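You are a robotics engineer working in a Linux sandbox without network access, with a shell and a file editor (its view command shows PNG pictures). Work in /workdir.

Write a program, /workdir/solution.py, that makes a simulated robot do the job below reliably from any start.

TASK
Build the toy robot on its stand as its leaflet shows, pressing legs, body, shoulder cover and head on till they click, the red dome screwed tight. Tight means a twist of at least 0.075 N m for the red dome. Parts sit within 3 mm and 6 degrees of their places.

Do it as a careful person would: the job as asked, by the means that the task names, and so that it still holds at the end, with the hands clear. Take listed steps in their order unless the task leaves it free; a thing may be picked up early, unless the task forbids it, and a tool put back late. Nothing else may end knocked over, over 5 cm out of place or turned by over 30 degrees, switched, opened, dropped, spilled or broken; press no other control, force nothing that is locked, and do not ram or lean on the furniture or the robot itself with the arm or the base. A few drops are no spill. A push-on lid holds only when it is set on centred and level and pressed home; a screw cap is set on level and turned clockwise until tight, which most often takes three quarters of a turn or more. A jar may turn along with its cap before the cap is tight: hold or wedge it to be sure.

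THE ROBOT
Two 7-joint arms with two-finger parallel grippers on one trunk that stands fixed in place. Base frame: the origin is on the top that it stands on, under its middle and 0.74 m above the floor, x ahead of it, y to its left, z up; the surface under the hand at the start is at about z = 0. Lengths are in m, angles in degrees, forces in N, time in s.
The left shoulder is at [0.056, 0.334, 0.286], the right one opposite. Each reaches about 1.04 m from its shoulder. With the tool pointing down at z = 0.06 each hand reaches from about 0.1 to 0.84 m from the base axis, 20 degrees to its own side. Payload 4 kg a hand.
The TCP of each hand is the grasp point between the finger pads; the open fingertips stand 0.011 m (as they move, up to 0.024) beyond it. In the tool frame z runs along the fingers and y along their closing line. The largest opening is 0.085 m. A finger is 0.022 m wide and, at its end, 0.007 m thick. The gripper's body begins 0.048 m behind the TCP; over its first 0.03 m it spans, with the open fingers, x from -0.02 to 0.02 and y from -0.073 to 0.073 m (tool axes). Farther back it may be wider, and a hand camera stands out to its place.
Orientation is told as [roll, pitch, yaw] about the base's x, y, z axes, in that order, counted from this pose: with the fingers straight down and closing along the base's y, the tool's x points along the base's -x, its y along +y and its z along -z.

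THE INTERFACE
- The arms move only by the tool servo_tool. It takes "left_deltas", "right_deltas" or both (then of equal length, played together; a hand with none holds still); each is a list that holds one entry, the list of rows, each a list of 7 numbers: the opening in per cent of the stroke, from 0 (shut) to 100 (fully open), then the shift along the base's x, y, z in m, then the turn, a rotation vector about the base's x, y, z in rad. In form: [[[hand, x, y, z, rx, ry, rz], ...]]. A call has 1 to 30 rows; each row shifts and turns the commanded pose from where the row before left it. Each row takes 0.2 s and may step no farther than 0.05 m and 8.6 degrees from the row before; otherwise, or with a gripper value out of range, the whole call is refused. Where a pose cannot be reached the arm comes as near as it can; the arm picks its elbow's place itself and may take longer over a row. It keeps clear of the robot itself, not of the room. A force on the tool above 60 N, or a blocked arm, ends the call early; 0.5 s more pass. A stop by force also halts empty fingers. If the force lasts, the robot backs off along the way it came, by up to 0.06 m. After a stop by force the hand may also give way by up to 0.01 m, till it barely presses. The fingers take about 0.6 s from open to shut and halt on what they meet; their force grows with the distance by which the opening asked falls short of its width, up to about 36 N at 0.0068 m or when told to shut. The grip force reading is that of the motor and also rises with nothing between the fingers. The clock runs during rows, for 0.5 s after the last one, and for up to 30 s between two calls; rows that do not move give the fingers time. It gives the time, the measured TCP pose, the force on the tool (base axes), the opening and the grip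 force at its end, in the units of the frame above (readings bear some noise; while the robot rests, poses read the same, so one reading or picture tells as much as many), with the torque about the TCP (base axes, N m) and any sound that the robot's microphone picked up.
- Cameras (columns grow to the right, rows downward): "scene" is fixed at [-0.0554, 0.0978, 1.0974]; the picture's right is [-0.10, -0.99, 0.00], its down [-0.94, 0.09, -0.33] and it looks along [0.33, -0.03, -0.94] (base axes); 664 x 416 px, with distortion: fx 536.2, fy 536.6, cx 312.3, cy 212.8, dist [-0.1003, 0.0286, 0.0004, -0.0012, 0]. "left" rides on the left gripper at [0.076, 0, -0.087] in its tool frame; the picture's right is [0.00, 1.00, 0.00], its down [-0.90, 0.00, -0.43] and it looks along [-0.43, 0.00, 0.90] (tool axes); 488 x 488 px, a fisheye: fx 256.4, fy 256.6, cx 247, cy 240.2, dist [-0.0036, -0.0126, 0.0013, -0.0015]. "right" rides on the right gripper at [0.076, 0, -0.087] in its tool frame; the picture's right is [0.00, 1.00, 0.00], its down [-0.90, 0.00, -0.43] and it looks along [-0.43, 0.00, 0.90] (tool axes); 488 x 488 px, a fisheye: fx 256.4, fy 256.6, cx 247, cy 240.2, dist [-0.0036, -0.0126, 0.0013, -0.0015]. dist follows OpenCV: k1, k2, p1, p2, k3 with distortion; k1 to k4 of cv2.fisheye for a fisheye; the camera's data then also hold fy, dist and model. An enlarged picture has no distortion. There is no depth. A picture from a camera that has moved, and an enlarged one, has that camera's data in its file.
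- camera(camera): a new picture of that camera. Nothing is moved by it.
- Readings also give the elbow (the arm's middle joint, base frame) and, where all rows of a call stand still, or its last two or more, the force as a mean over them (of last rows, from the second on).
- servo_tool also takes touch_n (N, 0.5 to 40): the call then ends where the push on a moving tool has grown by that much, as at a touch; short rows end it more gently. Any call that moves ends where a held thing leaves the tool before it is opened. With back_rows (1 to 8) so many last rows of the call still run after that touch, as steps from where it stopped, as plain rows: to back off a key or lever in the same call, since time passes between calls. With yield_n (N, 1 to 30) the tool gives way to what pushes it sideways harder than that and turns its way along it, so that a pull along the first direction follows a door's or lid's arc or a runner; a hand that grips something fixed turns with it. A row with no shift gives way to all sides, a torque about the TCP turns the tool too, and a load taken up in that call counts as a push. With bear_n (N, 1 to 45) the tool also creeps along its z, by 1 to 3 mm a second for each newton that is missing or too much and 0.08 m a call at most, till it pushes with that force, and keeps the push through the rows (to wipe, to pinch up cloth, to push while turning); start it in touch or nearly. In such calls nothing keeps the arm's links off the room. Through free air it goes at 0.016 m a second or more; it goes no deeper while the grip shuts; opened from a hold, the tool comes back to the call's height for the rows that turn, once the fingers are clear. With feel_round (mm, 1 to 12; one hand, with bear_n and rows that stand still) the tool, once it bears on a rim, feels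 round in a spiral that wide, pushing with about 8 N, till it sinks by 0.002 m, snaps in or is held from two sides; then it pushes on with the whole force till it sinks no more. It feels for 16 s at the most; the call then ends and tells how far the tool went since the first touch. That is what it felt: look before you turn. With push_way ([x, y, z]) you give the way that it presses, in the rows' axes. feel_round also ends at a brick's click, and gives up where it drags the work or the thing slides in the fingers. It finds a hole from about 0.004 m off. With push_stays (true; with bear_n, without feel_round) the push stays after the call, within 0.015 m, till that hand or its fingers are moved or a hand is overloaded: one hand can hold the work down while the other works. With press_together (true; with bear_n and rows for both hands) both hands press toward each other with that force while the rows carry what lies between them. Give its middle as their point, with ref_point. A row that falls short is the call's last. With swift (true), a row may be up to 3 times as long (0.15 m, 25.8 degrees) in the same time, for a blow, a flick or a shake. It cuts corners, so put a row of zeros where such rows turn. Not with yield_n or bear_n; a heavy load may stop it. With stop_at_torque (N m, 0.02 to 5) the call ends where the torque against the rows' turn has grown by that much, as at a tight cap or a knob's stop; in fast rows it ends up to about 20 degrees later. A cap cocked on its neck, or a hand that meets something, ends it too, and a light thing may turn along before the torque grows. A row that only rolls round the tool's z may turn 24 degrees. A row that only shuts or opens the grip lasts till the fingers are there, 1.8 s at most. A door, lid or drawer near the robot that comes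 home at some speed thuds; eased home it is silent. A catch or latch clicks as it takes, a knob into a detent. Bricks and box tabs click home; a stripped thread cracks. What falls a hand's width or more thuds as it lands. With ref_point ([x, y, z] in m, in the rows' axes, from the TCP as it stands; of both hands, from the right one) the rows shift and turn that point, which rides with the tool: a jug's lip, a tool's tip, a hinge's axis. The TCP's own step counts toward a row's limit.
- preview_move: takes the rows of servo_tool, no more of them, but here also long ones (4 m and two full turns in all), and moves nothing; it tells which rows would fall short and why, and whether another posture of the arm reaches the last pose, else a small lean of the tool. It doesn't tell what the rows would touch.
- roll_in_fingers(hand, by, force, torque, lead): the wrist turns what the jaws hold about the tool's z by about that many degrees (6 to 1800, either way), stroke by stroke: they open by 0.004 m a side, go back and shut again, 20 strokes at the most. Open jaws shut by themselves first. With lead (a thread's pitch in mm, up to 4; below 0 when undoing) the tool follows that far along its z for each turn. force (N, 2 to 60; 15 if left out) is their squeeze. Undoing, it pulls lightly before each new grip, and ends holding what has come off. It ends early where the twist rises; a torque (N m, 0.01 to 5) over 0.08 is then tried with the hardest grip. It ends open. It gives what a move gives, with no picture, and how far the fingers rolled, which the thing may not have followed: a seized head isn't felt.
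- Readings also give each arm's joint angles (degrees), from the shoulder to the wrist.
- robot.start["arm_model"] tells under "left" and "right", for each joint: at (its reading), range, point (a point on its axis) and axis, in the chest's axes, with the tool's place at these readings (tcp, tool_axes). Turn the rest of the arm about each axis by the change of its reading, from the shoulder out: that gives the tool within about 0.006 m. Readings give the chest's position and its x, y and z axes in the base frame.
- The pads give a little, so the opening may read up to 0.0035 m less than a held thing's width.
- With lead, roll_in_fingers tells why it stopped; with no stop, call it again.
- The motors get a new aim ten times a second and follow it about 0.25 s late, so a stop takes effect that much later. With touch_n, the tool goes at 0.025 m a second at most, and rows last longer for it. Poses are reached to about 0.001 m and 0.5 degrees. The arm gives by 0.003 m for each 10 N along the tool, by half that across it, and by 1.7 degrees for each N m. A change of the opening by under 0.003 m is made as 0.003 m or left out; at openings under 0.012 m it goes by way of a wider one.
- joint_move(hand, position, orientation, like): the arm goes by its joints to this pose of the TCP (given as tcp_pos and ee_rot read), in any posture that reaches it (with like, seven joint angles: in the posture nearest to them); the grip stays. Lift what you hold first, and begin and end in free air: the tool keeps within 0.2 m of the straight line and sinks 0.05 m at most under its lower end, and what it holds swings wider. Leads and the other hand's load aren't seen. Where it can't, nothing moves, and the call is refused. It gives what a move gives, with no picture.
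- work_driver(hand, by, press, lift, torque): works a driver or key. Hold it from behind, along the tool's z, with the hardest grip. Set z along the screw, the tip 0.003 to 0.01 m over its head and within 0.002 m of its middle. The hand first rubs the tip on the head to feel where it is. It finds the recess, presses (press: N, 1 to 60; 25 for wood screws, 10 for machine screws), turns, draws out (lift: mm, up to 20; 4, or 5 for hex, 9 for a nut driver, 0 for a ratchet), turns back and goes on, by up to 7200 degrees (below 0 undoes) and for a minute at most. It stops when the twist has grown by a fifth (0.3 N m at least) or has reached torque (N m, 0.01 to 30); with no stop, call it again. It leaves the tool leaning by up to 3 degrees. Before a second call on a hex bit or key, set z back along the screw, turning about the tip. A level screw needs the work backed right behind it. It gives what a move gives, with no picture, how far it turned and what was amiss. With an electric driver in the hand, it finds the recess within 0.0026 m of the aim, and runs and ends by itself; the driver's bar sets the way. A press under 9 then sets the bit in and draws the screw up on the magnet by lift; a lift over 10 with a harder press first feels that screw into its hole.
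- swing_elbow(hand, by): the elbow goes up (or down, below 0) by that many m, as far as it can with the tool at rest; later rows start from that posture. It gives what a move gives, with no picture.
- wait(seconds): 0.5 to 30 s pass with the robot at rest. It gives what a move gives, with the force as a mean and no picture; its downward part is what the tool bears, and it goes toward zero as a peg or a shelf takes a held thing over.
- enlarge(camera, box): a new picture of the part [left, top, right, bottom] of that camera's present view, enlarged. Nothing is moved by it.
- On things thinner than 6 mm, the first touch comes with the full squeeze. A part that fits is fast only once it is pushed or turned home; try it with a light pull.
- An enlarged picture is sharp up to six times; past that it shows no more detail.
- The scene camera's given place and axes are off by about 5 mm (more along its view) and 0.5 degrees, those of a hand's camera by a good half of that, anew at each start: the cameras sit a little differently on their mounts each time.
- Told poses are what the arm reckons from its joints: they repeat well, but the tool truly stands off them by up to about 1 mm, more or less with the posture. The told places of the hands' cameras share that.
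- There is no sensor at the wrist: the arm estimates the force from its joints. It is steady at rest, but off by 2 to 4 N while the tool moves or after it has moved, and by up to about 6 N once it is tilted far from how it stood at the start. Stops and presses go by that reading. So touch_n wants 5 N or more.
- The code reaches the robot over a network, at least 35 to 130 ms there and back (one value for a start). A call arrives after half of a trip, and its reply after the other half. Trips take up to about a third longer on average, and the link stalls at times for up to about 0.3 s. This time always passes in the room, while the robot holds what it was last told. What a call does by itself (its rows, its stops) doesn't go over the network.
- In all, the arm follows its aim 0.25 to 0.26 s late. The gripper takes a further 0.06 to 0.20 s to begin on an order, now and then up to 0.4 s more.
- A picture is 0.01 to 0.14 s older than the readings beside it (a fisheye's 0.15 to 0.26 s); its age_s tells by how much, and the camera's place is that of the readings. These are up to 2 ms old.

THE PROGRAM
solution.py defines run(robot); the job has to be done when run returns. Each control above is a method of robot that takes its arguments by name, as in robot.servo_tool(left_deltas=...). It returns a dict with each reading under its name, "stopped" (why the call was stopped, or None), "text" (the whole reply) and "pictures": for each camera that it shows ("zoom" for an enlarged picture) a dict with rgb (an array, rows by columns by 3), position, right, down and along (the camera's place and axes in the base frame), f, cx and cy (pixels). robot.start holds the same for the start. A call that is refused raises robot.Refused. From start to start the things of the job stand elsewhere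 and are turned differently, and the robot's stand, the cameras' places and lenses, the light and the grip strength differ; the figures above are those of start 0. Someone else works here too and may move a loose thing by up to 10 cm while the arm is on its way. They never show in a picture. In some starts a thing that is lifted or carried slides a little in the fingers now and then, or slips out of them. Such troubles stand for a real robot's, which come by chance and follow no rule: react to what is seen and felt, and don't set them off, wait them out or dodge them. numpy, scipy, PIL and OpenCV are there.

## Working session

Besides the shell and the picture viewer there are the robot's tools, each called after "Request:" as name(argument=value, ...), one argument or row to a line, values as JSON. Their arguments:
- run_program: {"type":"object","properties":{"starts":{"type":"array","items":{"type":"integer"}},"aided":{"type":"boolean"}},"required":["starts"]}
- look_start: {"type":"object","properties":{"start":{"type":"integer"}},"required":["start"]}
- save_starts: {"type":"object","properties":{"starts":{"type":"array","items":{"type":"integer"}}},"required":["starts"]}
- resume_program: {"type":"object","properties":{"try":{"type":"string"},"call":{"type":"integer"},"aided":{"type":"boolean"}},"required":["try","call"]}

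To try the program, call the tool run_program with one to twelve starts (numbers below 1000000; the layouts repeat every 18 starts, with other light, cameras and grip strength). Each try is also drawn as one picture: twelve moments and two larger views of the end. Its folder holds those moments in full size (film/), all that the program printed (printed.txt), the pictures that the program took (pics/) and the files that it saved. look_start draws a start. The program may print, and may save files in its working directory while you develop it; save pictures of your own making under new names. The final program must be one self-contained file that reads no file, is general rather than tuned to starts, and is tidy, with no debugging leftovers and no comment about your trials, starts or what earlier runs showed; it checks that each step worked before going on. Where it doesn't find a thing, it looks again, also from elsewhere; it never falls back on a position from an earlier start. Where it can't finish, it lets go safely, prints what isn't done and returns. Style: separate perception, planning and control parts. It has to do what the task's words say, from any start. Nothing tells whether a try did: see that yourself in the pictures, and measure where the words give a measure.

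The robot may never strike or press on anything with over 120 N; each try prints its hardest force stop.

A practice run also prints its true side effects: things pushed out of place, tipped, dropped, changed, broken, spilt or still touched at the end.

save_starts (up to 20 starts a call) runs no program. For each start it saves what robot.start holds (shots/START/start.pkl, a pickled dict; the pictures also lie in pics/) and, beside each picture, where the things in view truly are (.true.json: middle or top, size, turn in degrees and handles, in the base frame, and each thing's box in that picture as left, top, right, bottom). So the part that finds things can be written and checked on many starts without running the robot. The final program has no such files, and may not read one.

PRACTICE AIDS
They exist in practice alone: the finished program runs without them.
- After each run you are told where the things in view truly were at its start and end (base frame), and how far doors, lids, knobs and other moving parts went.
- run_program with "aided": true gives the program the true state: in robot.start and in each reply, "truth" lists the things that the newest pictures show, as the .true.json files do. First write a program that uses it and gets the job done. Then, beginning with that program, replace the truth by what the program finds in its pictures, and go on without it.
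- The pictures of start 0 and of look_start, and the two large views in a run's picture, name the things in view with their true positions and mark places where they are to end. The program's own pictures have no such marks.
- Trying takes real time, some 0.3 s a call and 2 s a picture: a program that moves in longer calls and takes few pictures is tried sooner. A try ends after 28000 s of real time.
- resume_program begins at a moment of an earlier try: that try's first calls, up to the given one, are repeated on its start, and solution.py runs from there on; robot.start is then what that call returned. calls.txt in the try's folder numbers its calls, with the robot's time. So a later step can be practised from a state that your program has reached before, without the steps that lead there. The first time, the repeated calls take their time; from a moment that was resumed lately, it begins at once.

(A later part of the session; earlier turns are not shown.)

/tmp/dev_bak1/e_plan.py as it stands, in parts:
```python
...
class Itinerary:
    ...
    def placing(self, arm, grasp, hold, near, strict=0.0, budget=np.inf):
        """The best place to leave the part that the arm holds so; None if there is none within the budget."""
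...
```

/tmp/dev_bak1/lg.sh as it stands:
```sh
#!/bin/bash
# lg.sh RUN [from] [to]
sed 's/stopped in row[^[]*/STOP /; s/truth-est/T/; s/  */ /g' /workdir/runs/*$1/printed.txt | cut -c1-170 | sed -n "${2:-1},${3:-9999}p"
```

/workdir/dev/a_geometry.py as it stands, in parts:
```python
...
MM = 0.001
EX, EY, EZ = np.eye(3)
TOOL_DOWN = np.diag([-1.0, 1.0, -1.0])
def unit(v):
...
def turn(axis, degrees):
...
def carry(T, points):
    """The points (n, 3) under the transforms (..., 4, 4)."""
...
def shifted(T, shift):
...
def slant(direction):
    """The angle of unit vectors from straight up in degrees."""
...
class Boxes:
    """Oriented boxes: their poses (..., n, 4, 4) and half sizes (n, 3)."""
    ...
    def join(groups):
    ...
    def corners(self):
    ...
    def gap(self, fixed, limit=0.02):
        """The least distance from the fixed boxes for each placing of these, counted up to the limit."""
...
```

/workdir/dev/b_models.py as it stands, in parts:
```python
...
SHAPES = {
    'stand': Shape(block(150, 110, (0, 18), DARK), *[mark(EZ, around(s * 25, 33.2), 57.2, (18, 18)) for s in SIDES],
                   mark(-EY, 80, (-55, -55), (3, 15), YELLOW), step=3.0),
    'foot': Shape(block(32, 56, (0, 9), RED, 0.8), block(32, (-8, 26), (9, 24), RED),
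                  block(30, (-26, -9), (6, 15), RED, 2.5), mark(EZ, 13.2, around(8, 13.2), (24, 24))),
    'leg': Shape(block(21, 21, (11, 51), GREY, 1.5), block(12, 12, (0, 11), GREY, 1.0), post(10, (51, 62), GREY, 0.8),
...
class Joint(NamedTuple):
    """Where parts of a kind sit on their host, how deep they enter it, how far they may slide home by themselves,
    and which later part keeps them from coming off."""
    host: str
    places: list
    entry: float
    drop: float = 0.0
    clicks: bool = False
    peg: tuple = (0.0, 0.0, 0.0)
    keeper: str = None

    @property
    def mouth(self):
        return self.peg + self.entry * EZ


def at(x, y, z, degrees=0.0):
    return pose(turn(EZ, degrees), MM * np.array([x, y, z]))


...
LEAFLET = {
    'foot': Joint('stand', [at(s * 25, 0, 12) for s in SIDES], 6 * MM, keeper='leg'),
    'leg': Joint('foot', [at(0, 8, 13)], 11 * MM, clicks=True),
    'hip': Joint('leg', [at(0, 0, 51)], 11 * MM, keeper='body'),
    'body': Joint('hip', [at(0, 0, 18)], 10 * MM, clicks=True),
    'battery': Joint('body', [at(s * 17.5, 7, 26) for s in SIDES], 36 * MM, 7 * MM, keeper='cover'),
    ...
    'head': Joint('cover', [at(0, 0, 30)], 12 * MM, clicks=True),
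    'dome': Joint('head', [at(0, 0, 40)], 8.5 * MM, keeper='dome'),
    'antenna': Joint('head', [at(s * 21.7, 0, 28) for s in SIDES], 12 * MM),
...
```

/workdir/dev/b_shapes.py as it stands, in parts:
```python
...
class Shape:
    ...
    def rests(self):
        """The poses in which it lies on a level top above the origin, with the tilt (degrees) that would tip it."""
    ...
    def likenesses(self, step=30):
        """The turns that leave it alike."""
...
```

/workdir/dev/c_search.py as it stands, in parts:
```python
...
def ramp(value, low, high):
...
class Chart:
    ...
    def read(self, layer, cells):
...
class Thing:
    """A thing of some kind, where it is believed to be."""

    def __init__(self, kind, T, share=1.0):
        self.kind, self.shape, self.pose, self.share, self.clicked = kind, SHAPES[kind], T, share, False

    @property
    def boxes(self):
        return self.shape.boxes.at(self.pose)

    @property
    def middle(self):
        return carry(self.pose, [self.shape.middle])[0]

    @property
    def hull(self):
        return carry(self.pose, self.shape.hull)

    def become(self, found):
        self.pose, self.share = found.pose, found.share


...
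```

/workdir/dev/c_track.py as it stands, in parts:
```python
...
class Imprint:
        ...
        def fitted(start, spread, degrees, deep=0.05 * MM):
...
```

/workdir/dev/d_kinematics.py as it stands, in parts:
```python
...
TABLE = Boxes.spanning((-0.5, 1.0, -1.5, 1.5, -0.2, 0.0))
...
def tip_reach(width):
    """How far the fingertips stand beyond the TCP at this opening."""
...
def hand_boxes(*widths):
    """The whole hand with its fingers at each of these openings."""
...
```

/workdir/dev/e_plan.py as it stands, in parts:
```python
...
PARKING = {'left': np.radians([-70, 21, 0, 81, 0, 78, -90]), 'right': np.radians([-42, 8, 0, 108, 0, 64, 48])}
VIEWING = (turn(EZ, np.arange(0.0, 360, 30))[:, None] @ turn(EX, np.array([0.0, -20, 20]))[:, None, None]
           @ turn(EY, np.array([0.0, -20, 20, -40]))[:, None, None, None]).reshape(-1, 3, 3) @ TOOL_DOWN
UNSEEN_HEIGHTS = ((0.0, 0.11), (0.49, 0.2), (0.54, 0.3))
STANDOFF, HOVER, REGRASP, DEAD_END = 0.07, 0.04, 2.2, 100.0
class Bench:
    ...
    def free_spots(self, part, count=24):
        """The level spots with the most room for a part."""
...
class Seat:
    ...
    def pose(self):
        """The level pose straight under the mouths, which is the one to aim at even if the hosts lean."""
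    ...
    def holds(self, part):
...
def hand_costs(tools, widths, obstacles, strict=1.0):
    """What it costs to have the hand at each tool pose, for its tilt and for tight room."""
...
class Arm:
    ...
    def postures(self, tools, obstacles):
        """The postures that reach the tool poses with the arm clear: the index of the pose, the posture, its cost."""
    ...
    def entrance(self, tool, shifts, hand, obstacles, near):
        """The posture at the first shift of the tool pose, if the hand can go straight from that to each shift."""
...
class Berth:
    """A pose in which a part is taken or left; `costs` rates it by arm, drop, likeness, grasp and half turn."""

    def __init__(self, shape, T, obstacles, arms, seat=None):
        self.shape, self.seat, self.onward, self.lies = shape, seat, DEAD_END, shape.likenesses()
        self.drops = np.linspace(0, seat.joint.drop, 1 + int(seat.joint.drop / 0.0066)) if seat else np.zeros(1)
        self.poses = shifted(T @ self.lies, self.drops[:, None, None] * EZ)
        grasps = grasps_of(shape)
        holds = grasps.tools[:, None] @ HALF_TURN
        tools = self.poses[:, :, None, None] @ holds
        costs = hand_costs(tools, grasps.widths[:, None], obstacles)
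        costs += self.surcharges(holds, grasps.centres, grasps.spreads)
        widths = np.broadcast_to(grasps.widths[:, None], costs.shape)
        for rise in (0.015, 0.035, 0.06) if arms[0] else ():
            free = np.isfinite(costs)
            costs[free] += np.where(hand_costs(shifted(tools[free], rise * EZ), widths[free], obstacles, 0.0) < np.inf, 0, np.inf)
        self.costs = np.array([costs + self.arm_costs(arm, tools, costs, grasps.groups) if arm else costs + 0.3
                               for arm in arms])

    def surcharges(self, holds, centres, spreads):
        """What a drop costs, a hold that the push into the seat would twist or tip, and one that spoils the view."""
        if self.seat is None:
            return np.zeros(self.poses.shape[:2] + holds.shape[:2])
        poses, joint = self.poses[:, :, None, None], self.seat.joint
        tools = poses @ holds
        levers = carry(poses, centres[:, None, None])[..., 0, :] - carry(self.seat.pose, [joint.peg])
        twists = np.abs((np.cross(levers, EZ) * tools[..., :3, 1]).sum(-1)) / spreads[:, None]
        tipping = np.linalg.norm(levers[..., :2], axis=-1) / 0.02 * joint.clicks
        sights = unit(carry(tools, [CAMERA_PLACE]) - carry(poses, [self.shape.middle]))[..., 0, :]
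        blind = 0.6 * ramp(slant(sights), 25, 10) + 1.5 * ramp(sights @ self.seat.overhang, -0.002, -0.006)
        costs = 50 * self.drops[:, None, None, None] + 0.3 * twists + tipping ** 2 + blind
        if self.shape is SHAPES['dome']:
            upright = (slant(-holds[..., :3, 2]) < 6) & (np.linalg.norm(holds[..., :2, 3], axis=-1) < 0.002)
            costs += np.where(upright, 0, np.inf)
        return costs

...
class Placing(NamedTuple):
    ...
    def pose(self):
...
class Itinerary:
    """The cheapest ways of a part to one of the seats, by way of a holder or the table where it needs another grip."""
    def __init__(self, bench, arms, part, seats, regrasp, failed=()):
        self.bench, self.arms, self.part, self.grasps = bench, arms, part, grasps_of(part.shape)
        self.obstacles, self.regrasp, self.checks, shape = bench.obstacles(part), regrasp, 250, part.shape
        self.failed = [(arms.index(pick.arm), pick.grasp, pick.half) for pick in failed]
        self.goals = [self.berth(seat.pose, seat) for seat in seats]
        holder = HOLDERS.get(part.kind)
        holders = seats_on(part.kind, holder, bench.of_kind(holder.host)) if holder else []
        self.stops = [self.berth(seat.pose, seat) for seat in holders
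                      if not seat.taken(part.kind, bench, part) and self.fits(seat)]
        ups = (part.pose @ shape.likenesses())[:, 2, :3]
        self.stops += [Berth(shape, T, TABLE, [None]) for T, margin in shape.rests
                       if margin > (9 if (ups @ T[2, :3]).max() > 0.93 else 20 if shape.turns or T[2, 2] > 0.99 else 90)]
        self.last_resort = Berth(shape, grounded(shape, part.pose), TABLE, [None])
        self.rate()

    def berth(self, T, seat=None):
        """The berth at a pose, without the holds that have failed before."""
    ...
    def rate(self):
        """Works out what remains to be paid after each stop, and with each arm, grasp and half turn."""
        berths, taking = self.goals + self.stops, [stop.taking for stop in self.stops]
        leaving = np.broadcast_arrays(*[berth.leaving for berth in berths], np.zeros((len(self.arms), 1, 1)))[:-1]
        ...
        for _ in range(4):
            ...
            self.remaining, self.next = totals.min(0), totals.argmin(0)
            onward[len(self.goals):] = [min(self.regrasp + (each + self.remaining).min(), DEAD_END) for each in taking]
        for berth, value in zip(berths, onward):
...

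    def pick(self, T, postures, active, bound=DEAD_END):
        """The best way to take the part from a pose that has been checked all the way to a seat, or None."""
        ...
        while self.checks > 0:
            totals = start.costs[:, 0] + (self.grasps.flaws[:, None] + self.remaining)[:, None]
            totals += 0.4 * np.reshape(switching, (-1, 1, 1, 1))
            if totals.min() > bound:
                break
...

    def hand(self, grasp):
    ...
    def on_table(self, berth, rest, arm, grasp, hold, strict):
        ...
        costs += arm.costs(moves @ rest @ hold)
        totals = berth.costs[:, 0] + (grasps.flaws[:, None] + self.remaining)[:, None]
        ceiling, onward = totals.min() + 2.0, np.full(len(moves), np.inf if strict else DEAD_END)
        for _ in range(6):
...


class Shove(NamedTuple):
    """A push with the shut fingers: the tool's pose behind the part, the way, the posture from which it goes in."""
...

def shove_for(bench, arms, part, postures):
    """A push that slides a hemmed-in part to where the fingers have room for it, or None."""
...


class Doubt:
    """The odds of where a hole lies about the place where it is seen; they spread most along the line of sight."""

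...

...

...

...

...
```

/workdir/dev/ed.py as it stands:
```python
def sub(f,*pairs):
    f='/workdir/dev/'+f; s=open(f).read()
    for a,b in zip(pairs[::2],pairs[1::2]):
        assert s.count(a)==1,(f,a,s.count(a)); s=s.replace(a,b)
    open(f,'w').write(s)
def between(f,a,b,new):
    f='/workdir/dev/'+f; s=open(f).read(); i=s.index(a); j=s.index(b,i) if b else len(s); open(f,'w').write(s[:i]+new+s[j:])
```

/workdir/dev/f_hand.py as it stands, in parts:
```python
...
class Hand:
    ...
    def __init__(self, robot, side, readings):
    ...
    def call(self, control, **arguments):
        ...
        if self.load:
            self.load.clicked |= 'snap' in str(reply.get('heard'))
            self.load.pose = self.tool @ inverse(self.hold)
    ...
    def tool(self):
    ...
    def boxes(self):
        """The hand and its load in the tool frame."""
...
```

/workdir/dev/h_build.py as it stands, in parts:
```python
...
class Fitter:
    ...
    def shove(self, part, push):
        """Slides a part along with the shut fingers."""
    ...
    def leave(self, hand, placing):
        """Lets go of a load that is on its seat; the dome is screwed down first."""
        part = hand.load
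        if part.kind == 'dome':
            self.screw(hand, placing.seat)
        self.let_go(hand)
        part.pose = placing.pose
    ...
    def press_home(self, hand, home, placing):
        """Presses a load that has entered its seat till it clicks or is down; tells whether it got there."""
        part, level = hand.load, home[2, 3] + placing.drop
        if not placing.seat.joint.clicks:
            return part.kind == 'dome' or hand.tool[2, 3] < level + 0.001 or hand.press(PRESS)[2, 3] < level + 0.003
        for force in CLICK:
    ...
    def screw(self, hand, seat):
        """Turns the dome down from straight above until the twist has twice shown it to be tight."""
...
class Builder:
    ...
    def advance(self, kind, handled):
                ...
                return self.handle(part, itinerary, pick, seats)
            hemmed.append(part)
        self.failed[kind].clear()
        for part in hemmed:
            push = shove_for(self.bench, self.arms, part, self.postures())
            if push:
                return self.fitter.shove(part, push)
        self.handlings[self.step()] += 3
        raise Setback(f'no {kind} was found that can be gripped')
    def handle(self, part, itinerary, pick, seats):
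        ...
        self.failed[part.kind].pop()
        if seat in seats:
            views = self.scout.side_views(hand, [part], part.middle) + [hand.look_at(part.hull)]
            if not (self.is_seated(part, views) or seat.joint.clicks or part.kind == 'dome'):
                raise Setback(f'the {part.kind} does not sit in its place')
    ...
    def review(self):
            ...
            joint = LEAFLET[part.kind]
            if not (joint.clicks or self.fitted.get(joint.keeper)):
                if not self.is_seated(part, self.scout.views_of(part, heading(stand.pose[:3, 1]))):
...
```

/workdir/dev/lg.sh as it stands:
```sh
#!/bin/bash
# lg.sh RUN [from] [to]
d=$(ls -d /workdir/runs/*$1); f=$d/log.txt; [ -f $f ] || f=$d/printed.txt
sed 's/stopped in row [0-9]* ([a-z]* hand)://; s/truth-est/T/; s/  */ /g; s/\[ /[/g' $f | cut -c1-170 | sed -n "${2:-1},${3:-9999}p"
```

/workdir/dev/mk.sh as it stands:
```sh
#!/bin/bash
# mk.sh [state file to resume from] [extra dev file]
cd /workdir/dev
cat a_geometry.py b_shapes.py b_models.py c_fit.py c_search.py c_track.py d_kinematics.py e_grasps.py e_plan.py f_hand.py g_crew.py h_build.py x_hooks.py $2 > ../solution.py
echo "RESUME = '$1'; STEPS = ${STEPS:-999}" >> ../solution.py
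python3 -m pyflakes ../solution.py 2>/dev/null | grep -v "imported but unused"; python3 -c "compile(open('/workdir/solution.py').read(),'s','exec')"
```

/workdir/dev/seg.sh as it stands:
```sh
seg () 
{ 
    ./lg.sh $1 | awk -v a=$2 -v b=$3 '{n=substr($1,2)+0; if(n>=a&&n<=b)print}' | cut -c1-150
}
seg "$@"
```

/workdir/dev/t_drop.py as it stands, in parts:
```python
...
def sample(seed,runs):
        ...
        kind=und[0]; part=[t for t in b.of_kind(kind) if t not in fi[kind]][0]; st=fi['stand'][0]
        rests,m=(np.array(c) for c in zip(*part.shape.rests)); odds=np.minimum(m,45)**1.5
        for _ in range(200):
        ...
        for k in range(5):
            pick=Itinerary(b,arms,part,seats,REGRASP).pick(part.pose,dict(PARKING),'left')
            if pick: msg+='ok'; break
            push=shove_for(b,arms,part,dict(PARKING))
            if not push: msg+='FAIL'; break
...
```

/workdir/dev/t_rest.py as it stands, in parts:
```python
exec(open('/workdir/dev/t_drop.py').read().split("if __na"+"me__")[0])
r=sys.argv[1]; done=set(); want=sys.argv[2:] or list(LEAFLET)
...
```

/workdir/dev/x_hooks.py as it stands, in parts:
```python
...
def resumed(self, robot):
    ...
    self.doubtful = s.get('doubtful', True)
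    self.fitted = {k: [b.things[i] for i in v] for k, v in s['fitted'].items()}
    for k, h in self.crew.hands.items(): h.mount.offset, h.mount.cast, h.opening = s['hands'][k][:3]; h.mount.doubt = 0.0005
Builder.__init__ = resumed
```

```bash
cd /workdir/dev; ./seg.sh 035_start6 1254 1350; sed -n '/^class Shape/,/def likenesses/p' b_shapes.py | tail -42
```

```text
[1254 1928s] seated head 141 3 [-0.12 -0.78 0.23] [0.31 -0.31 -0.28] share 0.66
[1254 1928s] ===== dome cpu 142
[1264 1951s] examine dome 142 2 [-0.22 1.29 0.43] [2.54 -9.02 -164.81] share 0.55
[1276 1972s] take dome 143 3 [-0.07 0.44 0.76] [2.57 0.41 0.12] share 0.61 left tilt 4 w 22
[1281 1979s] gripped 0.0228 0.022 [0.22 -0.62 -0.23] [0.06 -0.2 0.27]
[1283 1980s] hold dome 144 [-0.35 0.68 -0.26] [0. 0. -0.] share 0.20
[1286 1990s] placing head [212.44 97.62 226.19] drop 0 tilt 0
[1288 1991s] follow 17 0.94 []
[1288 1991s] hold dome 145 [0.13 -0.45 0.1 ] [-0. -0. 0.] share 0.94
[1296 1998s] host head 146 2 [-0.18 -0.62 0.44] [-0.59 -0.13 0.24] share 0.74
[1299 2001s] follow 50 0.92 []
[1299 2001s] hold dome 147 [-0. -0. 0.] [0. 0. 0.] share 0.92
[1299 2001s] host head 148 3 [-0.01 -0.07 -0.08] [-0. -0.1 0.01] share 0.69
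[1303 2007s] probe [-0. -0.] [0.13 -0.12 3.91] entry 8.5 shown 0.70
[1308 2058s] screw [1.14 -1.18 -1. ] None 720.0 0.0348
[1312 2100s] STOPPED the twist at the wrist rose to the torque asked for 0.0344
[1312 2100s] screw [1.14 -0.68 1. ] the twist at the wrist rose to the torque asked for 360.0 0.0344
[1316 2114s] STOPPED the twist at the wrist rose to the torque asked for 0.0333
[1316 2114s] screw [-0.36 -0.18 1.5 ] the twist at the wrist rose to the torque asked for 18.0 0.0333
[1328 2125s] seated dome 149 3 [-1.72 0.08 0.7 ] [0.09 1.21 0.04] share 0.69
[1340 2145s] take head 150 3 [-1.06 -0.24 0.01] [0.39 0.4 -1.83] share 0.70 left tilt 1 w 42
[1345 2154s] gripped 0.042 0.042 [0.26 0.33 -0.31] [0.14 0.22 -0.17]
[1350 2159s] ===== antenna cpu 148
        return {name: column[keep] for name, column in p.items()}

    def silhouette(self, eye):
        """The edge points that an eye sees: their numbers, their places, and the way out where they lie on a rim."""
        e = self.edges
        sight = unit(eye - e['place'])
        first, second = (e['first'] * sight).sum(1), (e['second'] * sight).sum(1)
        printed, rim = e['owner'] < 0, first * second < 0
        keep = np.where(printed, first > 0.2, rim | (e['crease'] & (first > 0.08) & (second > 0.08)))
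        out = np.where(rim[:, None], np.abs(second)[:, None] * e['first'] + np.abs(first)[:, None] * e['second'],
                       e['first'] + e['second'])
        out = np.where(printed[:, None], e['first'], unit(out))
        places = e['place'] + e['radius'][:, None] * out
        index = np.nonzero(keep)[0]
        index = index[~self.hides(places[index] + 0.4 * MM * out[index], e['owner'][index], eye)]
        return index, places[index], (out * (rim & ~printed)[:, None])[index]

    def facing(self, eye):
        """The numbers of the surface patches that an eye sees, and how squarely it sees them."""
        p = self.patches
        square = (unit(eye - p['place']) * p['normal']).sum(1)
        index = np.nonzero(square > 0.15)[0]
        index = index[~self.hides(p['place'][index] + 0.4 * MM * p['normal'][index], p['owner'][index], eye)]
        return index, square[index]

    def rests(self):
        """The poses in which it lies on a level top above the origin, with the tilt (degrees) that would tip it."""
        hull, weight, found = ConvexHull(self.hull), self.weight, []
        for plane in np.unique(hull.equations.round(6), axis=0):
            R = align(plane[:3], -EZ)
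            points = (hull.points - weight) @ R.T
            height = -points[:, 2].min()
            margin = -ConvexHull(points[points[:, 2] < 0.2 * MM - height, :2]).equations[:, 2].max()
            spin = abs(plane[2]) < 0.99 and any(abs(T[2, 2] - R[2, 2]) < 0.1 for T, _ in found)
            twin = spin and (self.turns in (0, 4) or self.turns == 2 and any(
                np.allclose(T[2, :2], -R[2, :2], atol=0.1) for T, _ in found))
            if margin > 0.05 * height and not twin and all(T[2, :3] @ R[2] < 0.99 for T, _ in found):
                found.append((pose(R, height * EZ - R @ weight), np.degrees(np.arctan(margin / height))))
        return found

    def likenesses(self, step=30):
```

```bash
cd /workdir/dev; cat > /tmp/e1.py <<'EOF'
exec(open('ed.py').read())
import re
for f in ('c_search.py','f_hand.py','h_build.py'):
    s=open(f).read(); open(f,'w').write(s.replace('.clicked','.fast'))
sub('c_search.py', '"""A thing of some kind, where it is believed to be."""', '"""A thing of some kind, where it is believed to be; a part is fast once it has clicked or is screwed tight."""')
sub('b_models.py', "    clicks: bool = False\n", "    clicks: bool = False\n    screws: bool = False\n",
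 "8.5 * MM, keeper='dome')", "8.5 * MM, screws=True)",
 "        return self.peg + self.entry * EZ\n", "        return self.peg + self.entry * EZ\n\n    @property\n    def fastens(self):\n        return self.clicks or self.screws\n")
sub('e_plan.py', "        if self.shape is SHAPES['dome']:\n", "        if joint.screws:\n", "costs += np.where(upright, 0, np.inf)", "costs += np.where(upright, 0.0, 2 * REGRASP)",
"""        ups = (part.pose @ shape.likenesses())[:, 2, :3]
        self.stops += [Berth(shape, T, TABLE, [None]) for T, margin in shape.rests
                       if margin > (9 if (ups @ T[2, :3]).max() > 0.93 else 20 if shape.turns or T[2, 2] > 0.99 else 90)]
""", """        self.stops += [Berth(shape, T, TABLE, [None], toll=3 * (ramp(margin, 25, 10) if shape.turns or T[2, 2] > 0.99 else 1))
                       for T, margin in shape.rests if margin > 9]
""",
"    def __init__(self, shape, T, obstacles, arms, seat=None):\n        self.shape, self.seat, self.onward, self.lies = shape, seat, DEAD_END, shape.likenesses()\n",
"    def __init__(self, shape, T, obstacles, arms, seat=None, toll=0.0):\n        self.shape, self.seat, self.toll, self.onward, self.lies = shape, seat, toll, DEAD_END, shape.likenesses()\n",
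"[min(self.regrasp + (each + self.remaining).min(), DEAD_END) for each in taking]", "[min(self.regrasp + (each + self.remaining).min(), DEAD_END) for each in taking]",
"[stop.taking for stop in self.stops]", "[stop.taking + stop.toll for stop in self.stops]")
sub('h_build.py', """        if part.kind == 'dome':
            self.screw(hand, placing.seat)
""", """        if placing.seat.joint.screws and slant(-hand.tool[:3, 2]) < 12:
            self.screw(hand, placing.seat)
            part.fast = True
""", "the dome is screwed down first.", "a dome that is held from above is screwed down first.",
"""        part, level = hand.load, home[2, 3] + placing.drop
        if not placing.seat.joint.clicks:
            return part.kind == 'dome' or hand""", """        part, joint, level = hand.load, placing.seat.joint, home[2, 3] + placing.drop
        if not joint.clicks:
            return joint.screws or hand""",
"if part.fast == joint.clicks and kind != 'dome' and seat.holds(part):", "if (part.fast or not joint.fastens) and seat.holds(part):",
"        if seat in seats:\n            views", "        if seat in seats and (part.fast or not seat.joint.fastens):\n            views",
"or seat.joint.clicks or part.kind == 'dome'):", "or part.fast):",
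"if not (joint.clicks or self.fitted.get(joint.keeper)):", "if not (part.fast or self.fitted.get(joint.keeper)):")
sub('x_hooks.py', "    self.fitted = {k: [b.things[i] for i in v] for k, v in s['fitted'].items()}\n", "    self.fitted = {k: [b.things[i] for i in v] for k, v in s['fitted'].items()}\n    for k in LEAFLET:\n        for t in self.fitted[k]: t.fast = LEAFLET[k].fastens\n")
EOF
python3 /tmp/e1.py; ./mk.sh;  (timeout 570 python3 t_rest.py 035_start6 foot leg hip body battery panel > /tmp/p1.txt 2>&1 &) ; timeout 570 python3 t_rest.py 035_start6 cover arm collar head dome antenna 2>&1 | cut -c1-400; sleep 20; cut -c1-400 /tmp/p1.txt
```

```text
cover 44s 90m14:T0>S0 142m23:T90>S30 90m19:S60 129m20:T90>S45 0m66:S0 180m13:T90>S75 129m20:T90>S75 90m19:S90 142m23:T90>S30 90m14:S45
arm 33s 88m37:H>S0 92m46:T92>H>S15 180m17:T75>S45 92m46:T92>H>S0 75m16:S45
collar 22s 90m16:S60 0m74:S0 180m74:S0
head 54s 90m35:T90>S30 162m12:T90>S45 90m44:T90>S45 155m19:T90>S45 0m46:S0 180m5:T90>S45 155m19:T90>S90 90m44:S75 162m12:T90>S45 90m35:S60
dome 8s 90m10:S90 0m46:S0 180m37:T90>S90
antenna 7s 86m45:S90 0m4:S15 180m18:FAIL
foot 17s 90m33:T0>S0 0m57:S0 180m36:T98>S60 98m11:T0>S0 90m33:S60
leg 8s 90m26:S60 0m11:S15 180m9:T90>S60
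hip 25s 90m11:S60 90m24:S75 132m18:T90>S45 0m59:S15 180m24:T90>S60
body 17s 59m11:T0>S15 90m12:T0>S15 0m38:S15 167m25:T90>S30 90m50:S30 59m11:S15
battery 26s 90m45:T0>S0 0m16:S0 180m6:T90>S90
panel 27s 90m11:H>S45 90m19:S30 63m9:S30 176m24:T90>S60 90m69:S90 90m11:S60
```

```bash
cd /workdir/dev; cat > /tmp/e1.py <<'EOF'
exec(open('ed.py').read())
sub('e_plan.py', "[stop.taking + stop.toll for stop in self.stops]", "[stop.taking + stop.toll * self.regrasp for stop in self.stops]",
"""        self.stops += [Berth(shape, T, TABLE, [None], toll=3 * (ramp(margin, 25, 10) if shape.turns or T[2, 2] > 0.99 else 1))
                       for T, margin in shape.rests if margin > 9]
""", """        for T, margin in shape.rests:
            rolls = not shape.turns and abs(T[2, 2]) < 0.99
            if margin > 9:
                self.stops.append(Berth(shape, T, TABLE, [None], toll=1.4 * max(ramp(margin, 25, 10), rolls)))
""",
"""            totals = start.costs[:, 0] + (self.grasps.flaws[:, None] + self.remaining)[:, None]
            totals += 0.4 * np.reshape(switching, (-1, 1, 1, 1))
""", """            totals = self.totals(start) + 0.4 * np.reshape(switching, (-1, 1, 1, 1))
""",
"        totals = berth.costs[:, 0] + (grasps.flaws[:, None] + self.remaining)[:, None]\n", "        totals = self.totals(berth)\n",
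"    def pick(self, T", '''    def totals(self, berth):
        """What the whole way from a berth costs, by arm, likeness, grasp and half turn."""
        return berth.costs[:, 0] + (self.grasps.flaws[:, None] + self.remaining)[:, None]

    def pick(self, T''')
between('e_plan.py', "def shove_for(", "class Doubt", '''def promising_slides(itinerary):
    """The clear slides of a part that let it be gripped or bring it nearer to a free spot, the best first."""
    part, spots = itinerary.part, itinerary.bench.free_spots(itinerary.part)
    ways = np.concatenate([length * turn(EZ, np.arange(0.0, 360, 20)) @ EX for length in (0.02, 0.04, 0.06)])
    tracks = shifted(part.pose, np.linspace(0, 1, 7)[:, None, None] * ways + 0.003 * EZ)
    gaps = part.shape.boxes.at(tracks).gap(itinerary.obstacles, 0.001)
    ways, spots = ways[gaps.min(0) > gaps[0] - 0.0015], spots[spots[:, 0] > 0.2] - part.middle
    gains = np.linalg.norm(spots, axis=1).min(initial=1) - np.linalg.norm(spots - ways[:, None], axis=2).min(1, initial=1)
    costs = np.minimum([itinerary.totals(itinerary.berth(shifted(part.pose, way))).min() for way in ways], DEAD_END)
    costs -= 40 * gains
    return ways[np.argsort(costs)[:np.sum(costs < DEAD_END - 0.4)]]


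def shove_for(itinerary, postures):
    """A push that slides a hemmed-in part to where the fingers have more room for it, or None."""
    part, obstacles, hand = itinerary.part, itinerary.obstacles, hand_boxes(0.0)
    tips = carry(part.pose, [part.shape.weight]) - tip_reach(0.0) * SHOVING[:, :, 2]
    tips[:, 2] = part.hull[:, 2].min() + 0.004 - carry(pose(SHOVING), hand.corners())[..., 2].min(1)
    entering = Boxes.join(hand.at(pose(p=-back * EZ)) for back in (0.0, 0.02, 0.04))
    for way in promising_slides(itinerary):
        tools = pose(SHOVING, tips - np.arange(0.01, 0.08, 0.002)[:, None, None] * unit(way))
        tools = tools[(entering.at(tools).gap(part.boxes, 0.004) > 0.003).argmax(0), np.arange(len(SHOVING))]
        way = way + 0.004 * unit(way)
        room = hand_costs(tools, 0.0, obstacles) + hand_costs(shifted(tools, way), 0.0, obstacles)
        tools, room = tools[np.isfinite(room)], room[np.isfinite(room)]
        costs = np.array([room + arm.costs(tools) for arm in itinerary.arms])
        for k in np.argsort(costs, axis=None)[:min(np.isfinite(costs).sum(), 10)]:
            arm, tool = itinerary.arms[k // len(tools)], tools[k % len(tools)]
            posture = arm.entrance(tool, [-STANDOFF * tool[:3, 2], way], hand, obstacles, postures[arm.side])
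            if posture is not None:
                return Shove(arm, tool, way, posture)
    return None


''')
sub('e_plan.py', "UNSEEN_HEIGHTS =", "SHOVING = np.concatenate([VIEWING, turn(EZ, np.arange(0.0, 360, 20)) @ turn(EY, -58.0) @ TOOL_DOWN])\nUNSEEN_HEIGHTS =")
sub('h_build.py', "hemmed.append(part)", "hemmed.append(itinerary)", """        for part in hemmed:
            push = shove_for(self.bench, self.arms, part, self.postures())
            if push:
                return self.fitter.shove(part, push)
""", """        for itinerary in hemmed:
            push = shove_for(itinerary, self.postures())
            if push:
                return self.fitter.shove(itinerary.part, push)
""")
sub('t_drop.py', "            pick=Itinerary(b,arms,part,seats,REGRASP).pick(", "            it=Itinerary(b,arms,part,seats,REGRASP); pick=it.pick(", "shove_for(b,arms,part,dict(PARKING))", "shove_for(it,dict(PARKING))",
 "odds=np.minimum(m,45)**1.5", "odds=np.minimum(m,45)**1.5*((rests[:,2,2]>-0.99)|bool(part.shape.turns)|(kind=='collar'))")
EOF
python3 /tmp/e1.py; ./mk.sh; (timeout 570 python3 t_drop.py 1,24,55,65,204 > /tmp/p1.txt 2>&1 &) ; timeout 570 python3 t_drop.py 69,158,189,205,33,209 2>&1 | cut -c1-300; sleep 3; cut -c1-300 /tmp/p1.txt
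```

```text
69 start3 1927 antenna [0.17 0.39 0.01] rel stand [-0.01 -0.17 -0.  ] tilt 86 shove24 ok 11s
158 start35 898 panel [ 0.13 -0.03  0.01] rel stand [-0.04  0.1  -0.  ] tilt 90 FAIL 10s
189 start35 1836 dome [ 0.31 -0.03  0.01] rel stand [-0.06 -0.08  0.  ] tilt 90 ok 3s
205 start5 845 cover [0.37 0.59 0.02] rel stand [ 0.13 -0.09  0.01] tilt 142 ok 5s
33 start35 1990 antenna [ 0.25 -0.07  0.01] rel stand [-0.09 -0.01 -0.01] tilt 86 shove64 ok 13s
209 start6 1408 antenna [0.25 0.04 0.02] rel stand [-0.06  0.05  0.01] tilt 86 shove64 ok 27s
1 start35 186 foot [0.05 0.25 0.02] rel stand [0.24 0.15 0.01] tilt 90 shove44 ok 17s
24 start35 1559 head [0.13 0.   0.02] rel stand [-0.01  0.09  0.01] tilt 0 FAIL 9s
55 start8 709 battery [0.49 0.63 0.01] rel stand [ 0.23  0.1  -0.  ] tilt 90 FAIL 11s
65 start32 1023 arm [0.53 0.06 0.01] rel stand [ 0.25  0.18 -0.  ] tilt 92 FAIL 5s
204 start6 407 hip [0.06 0.11 0.04] rel stand [0.15 0.05 0.03] tilt 90 shove64 ok 21s
```

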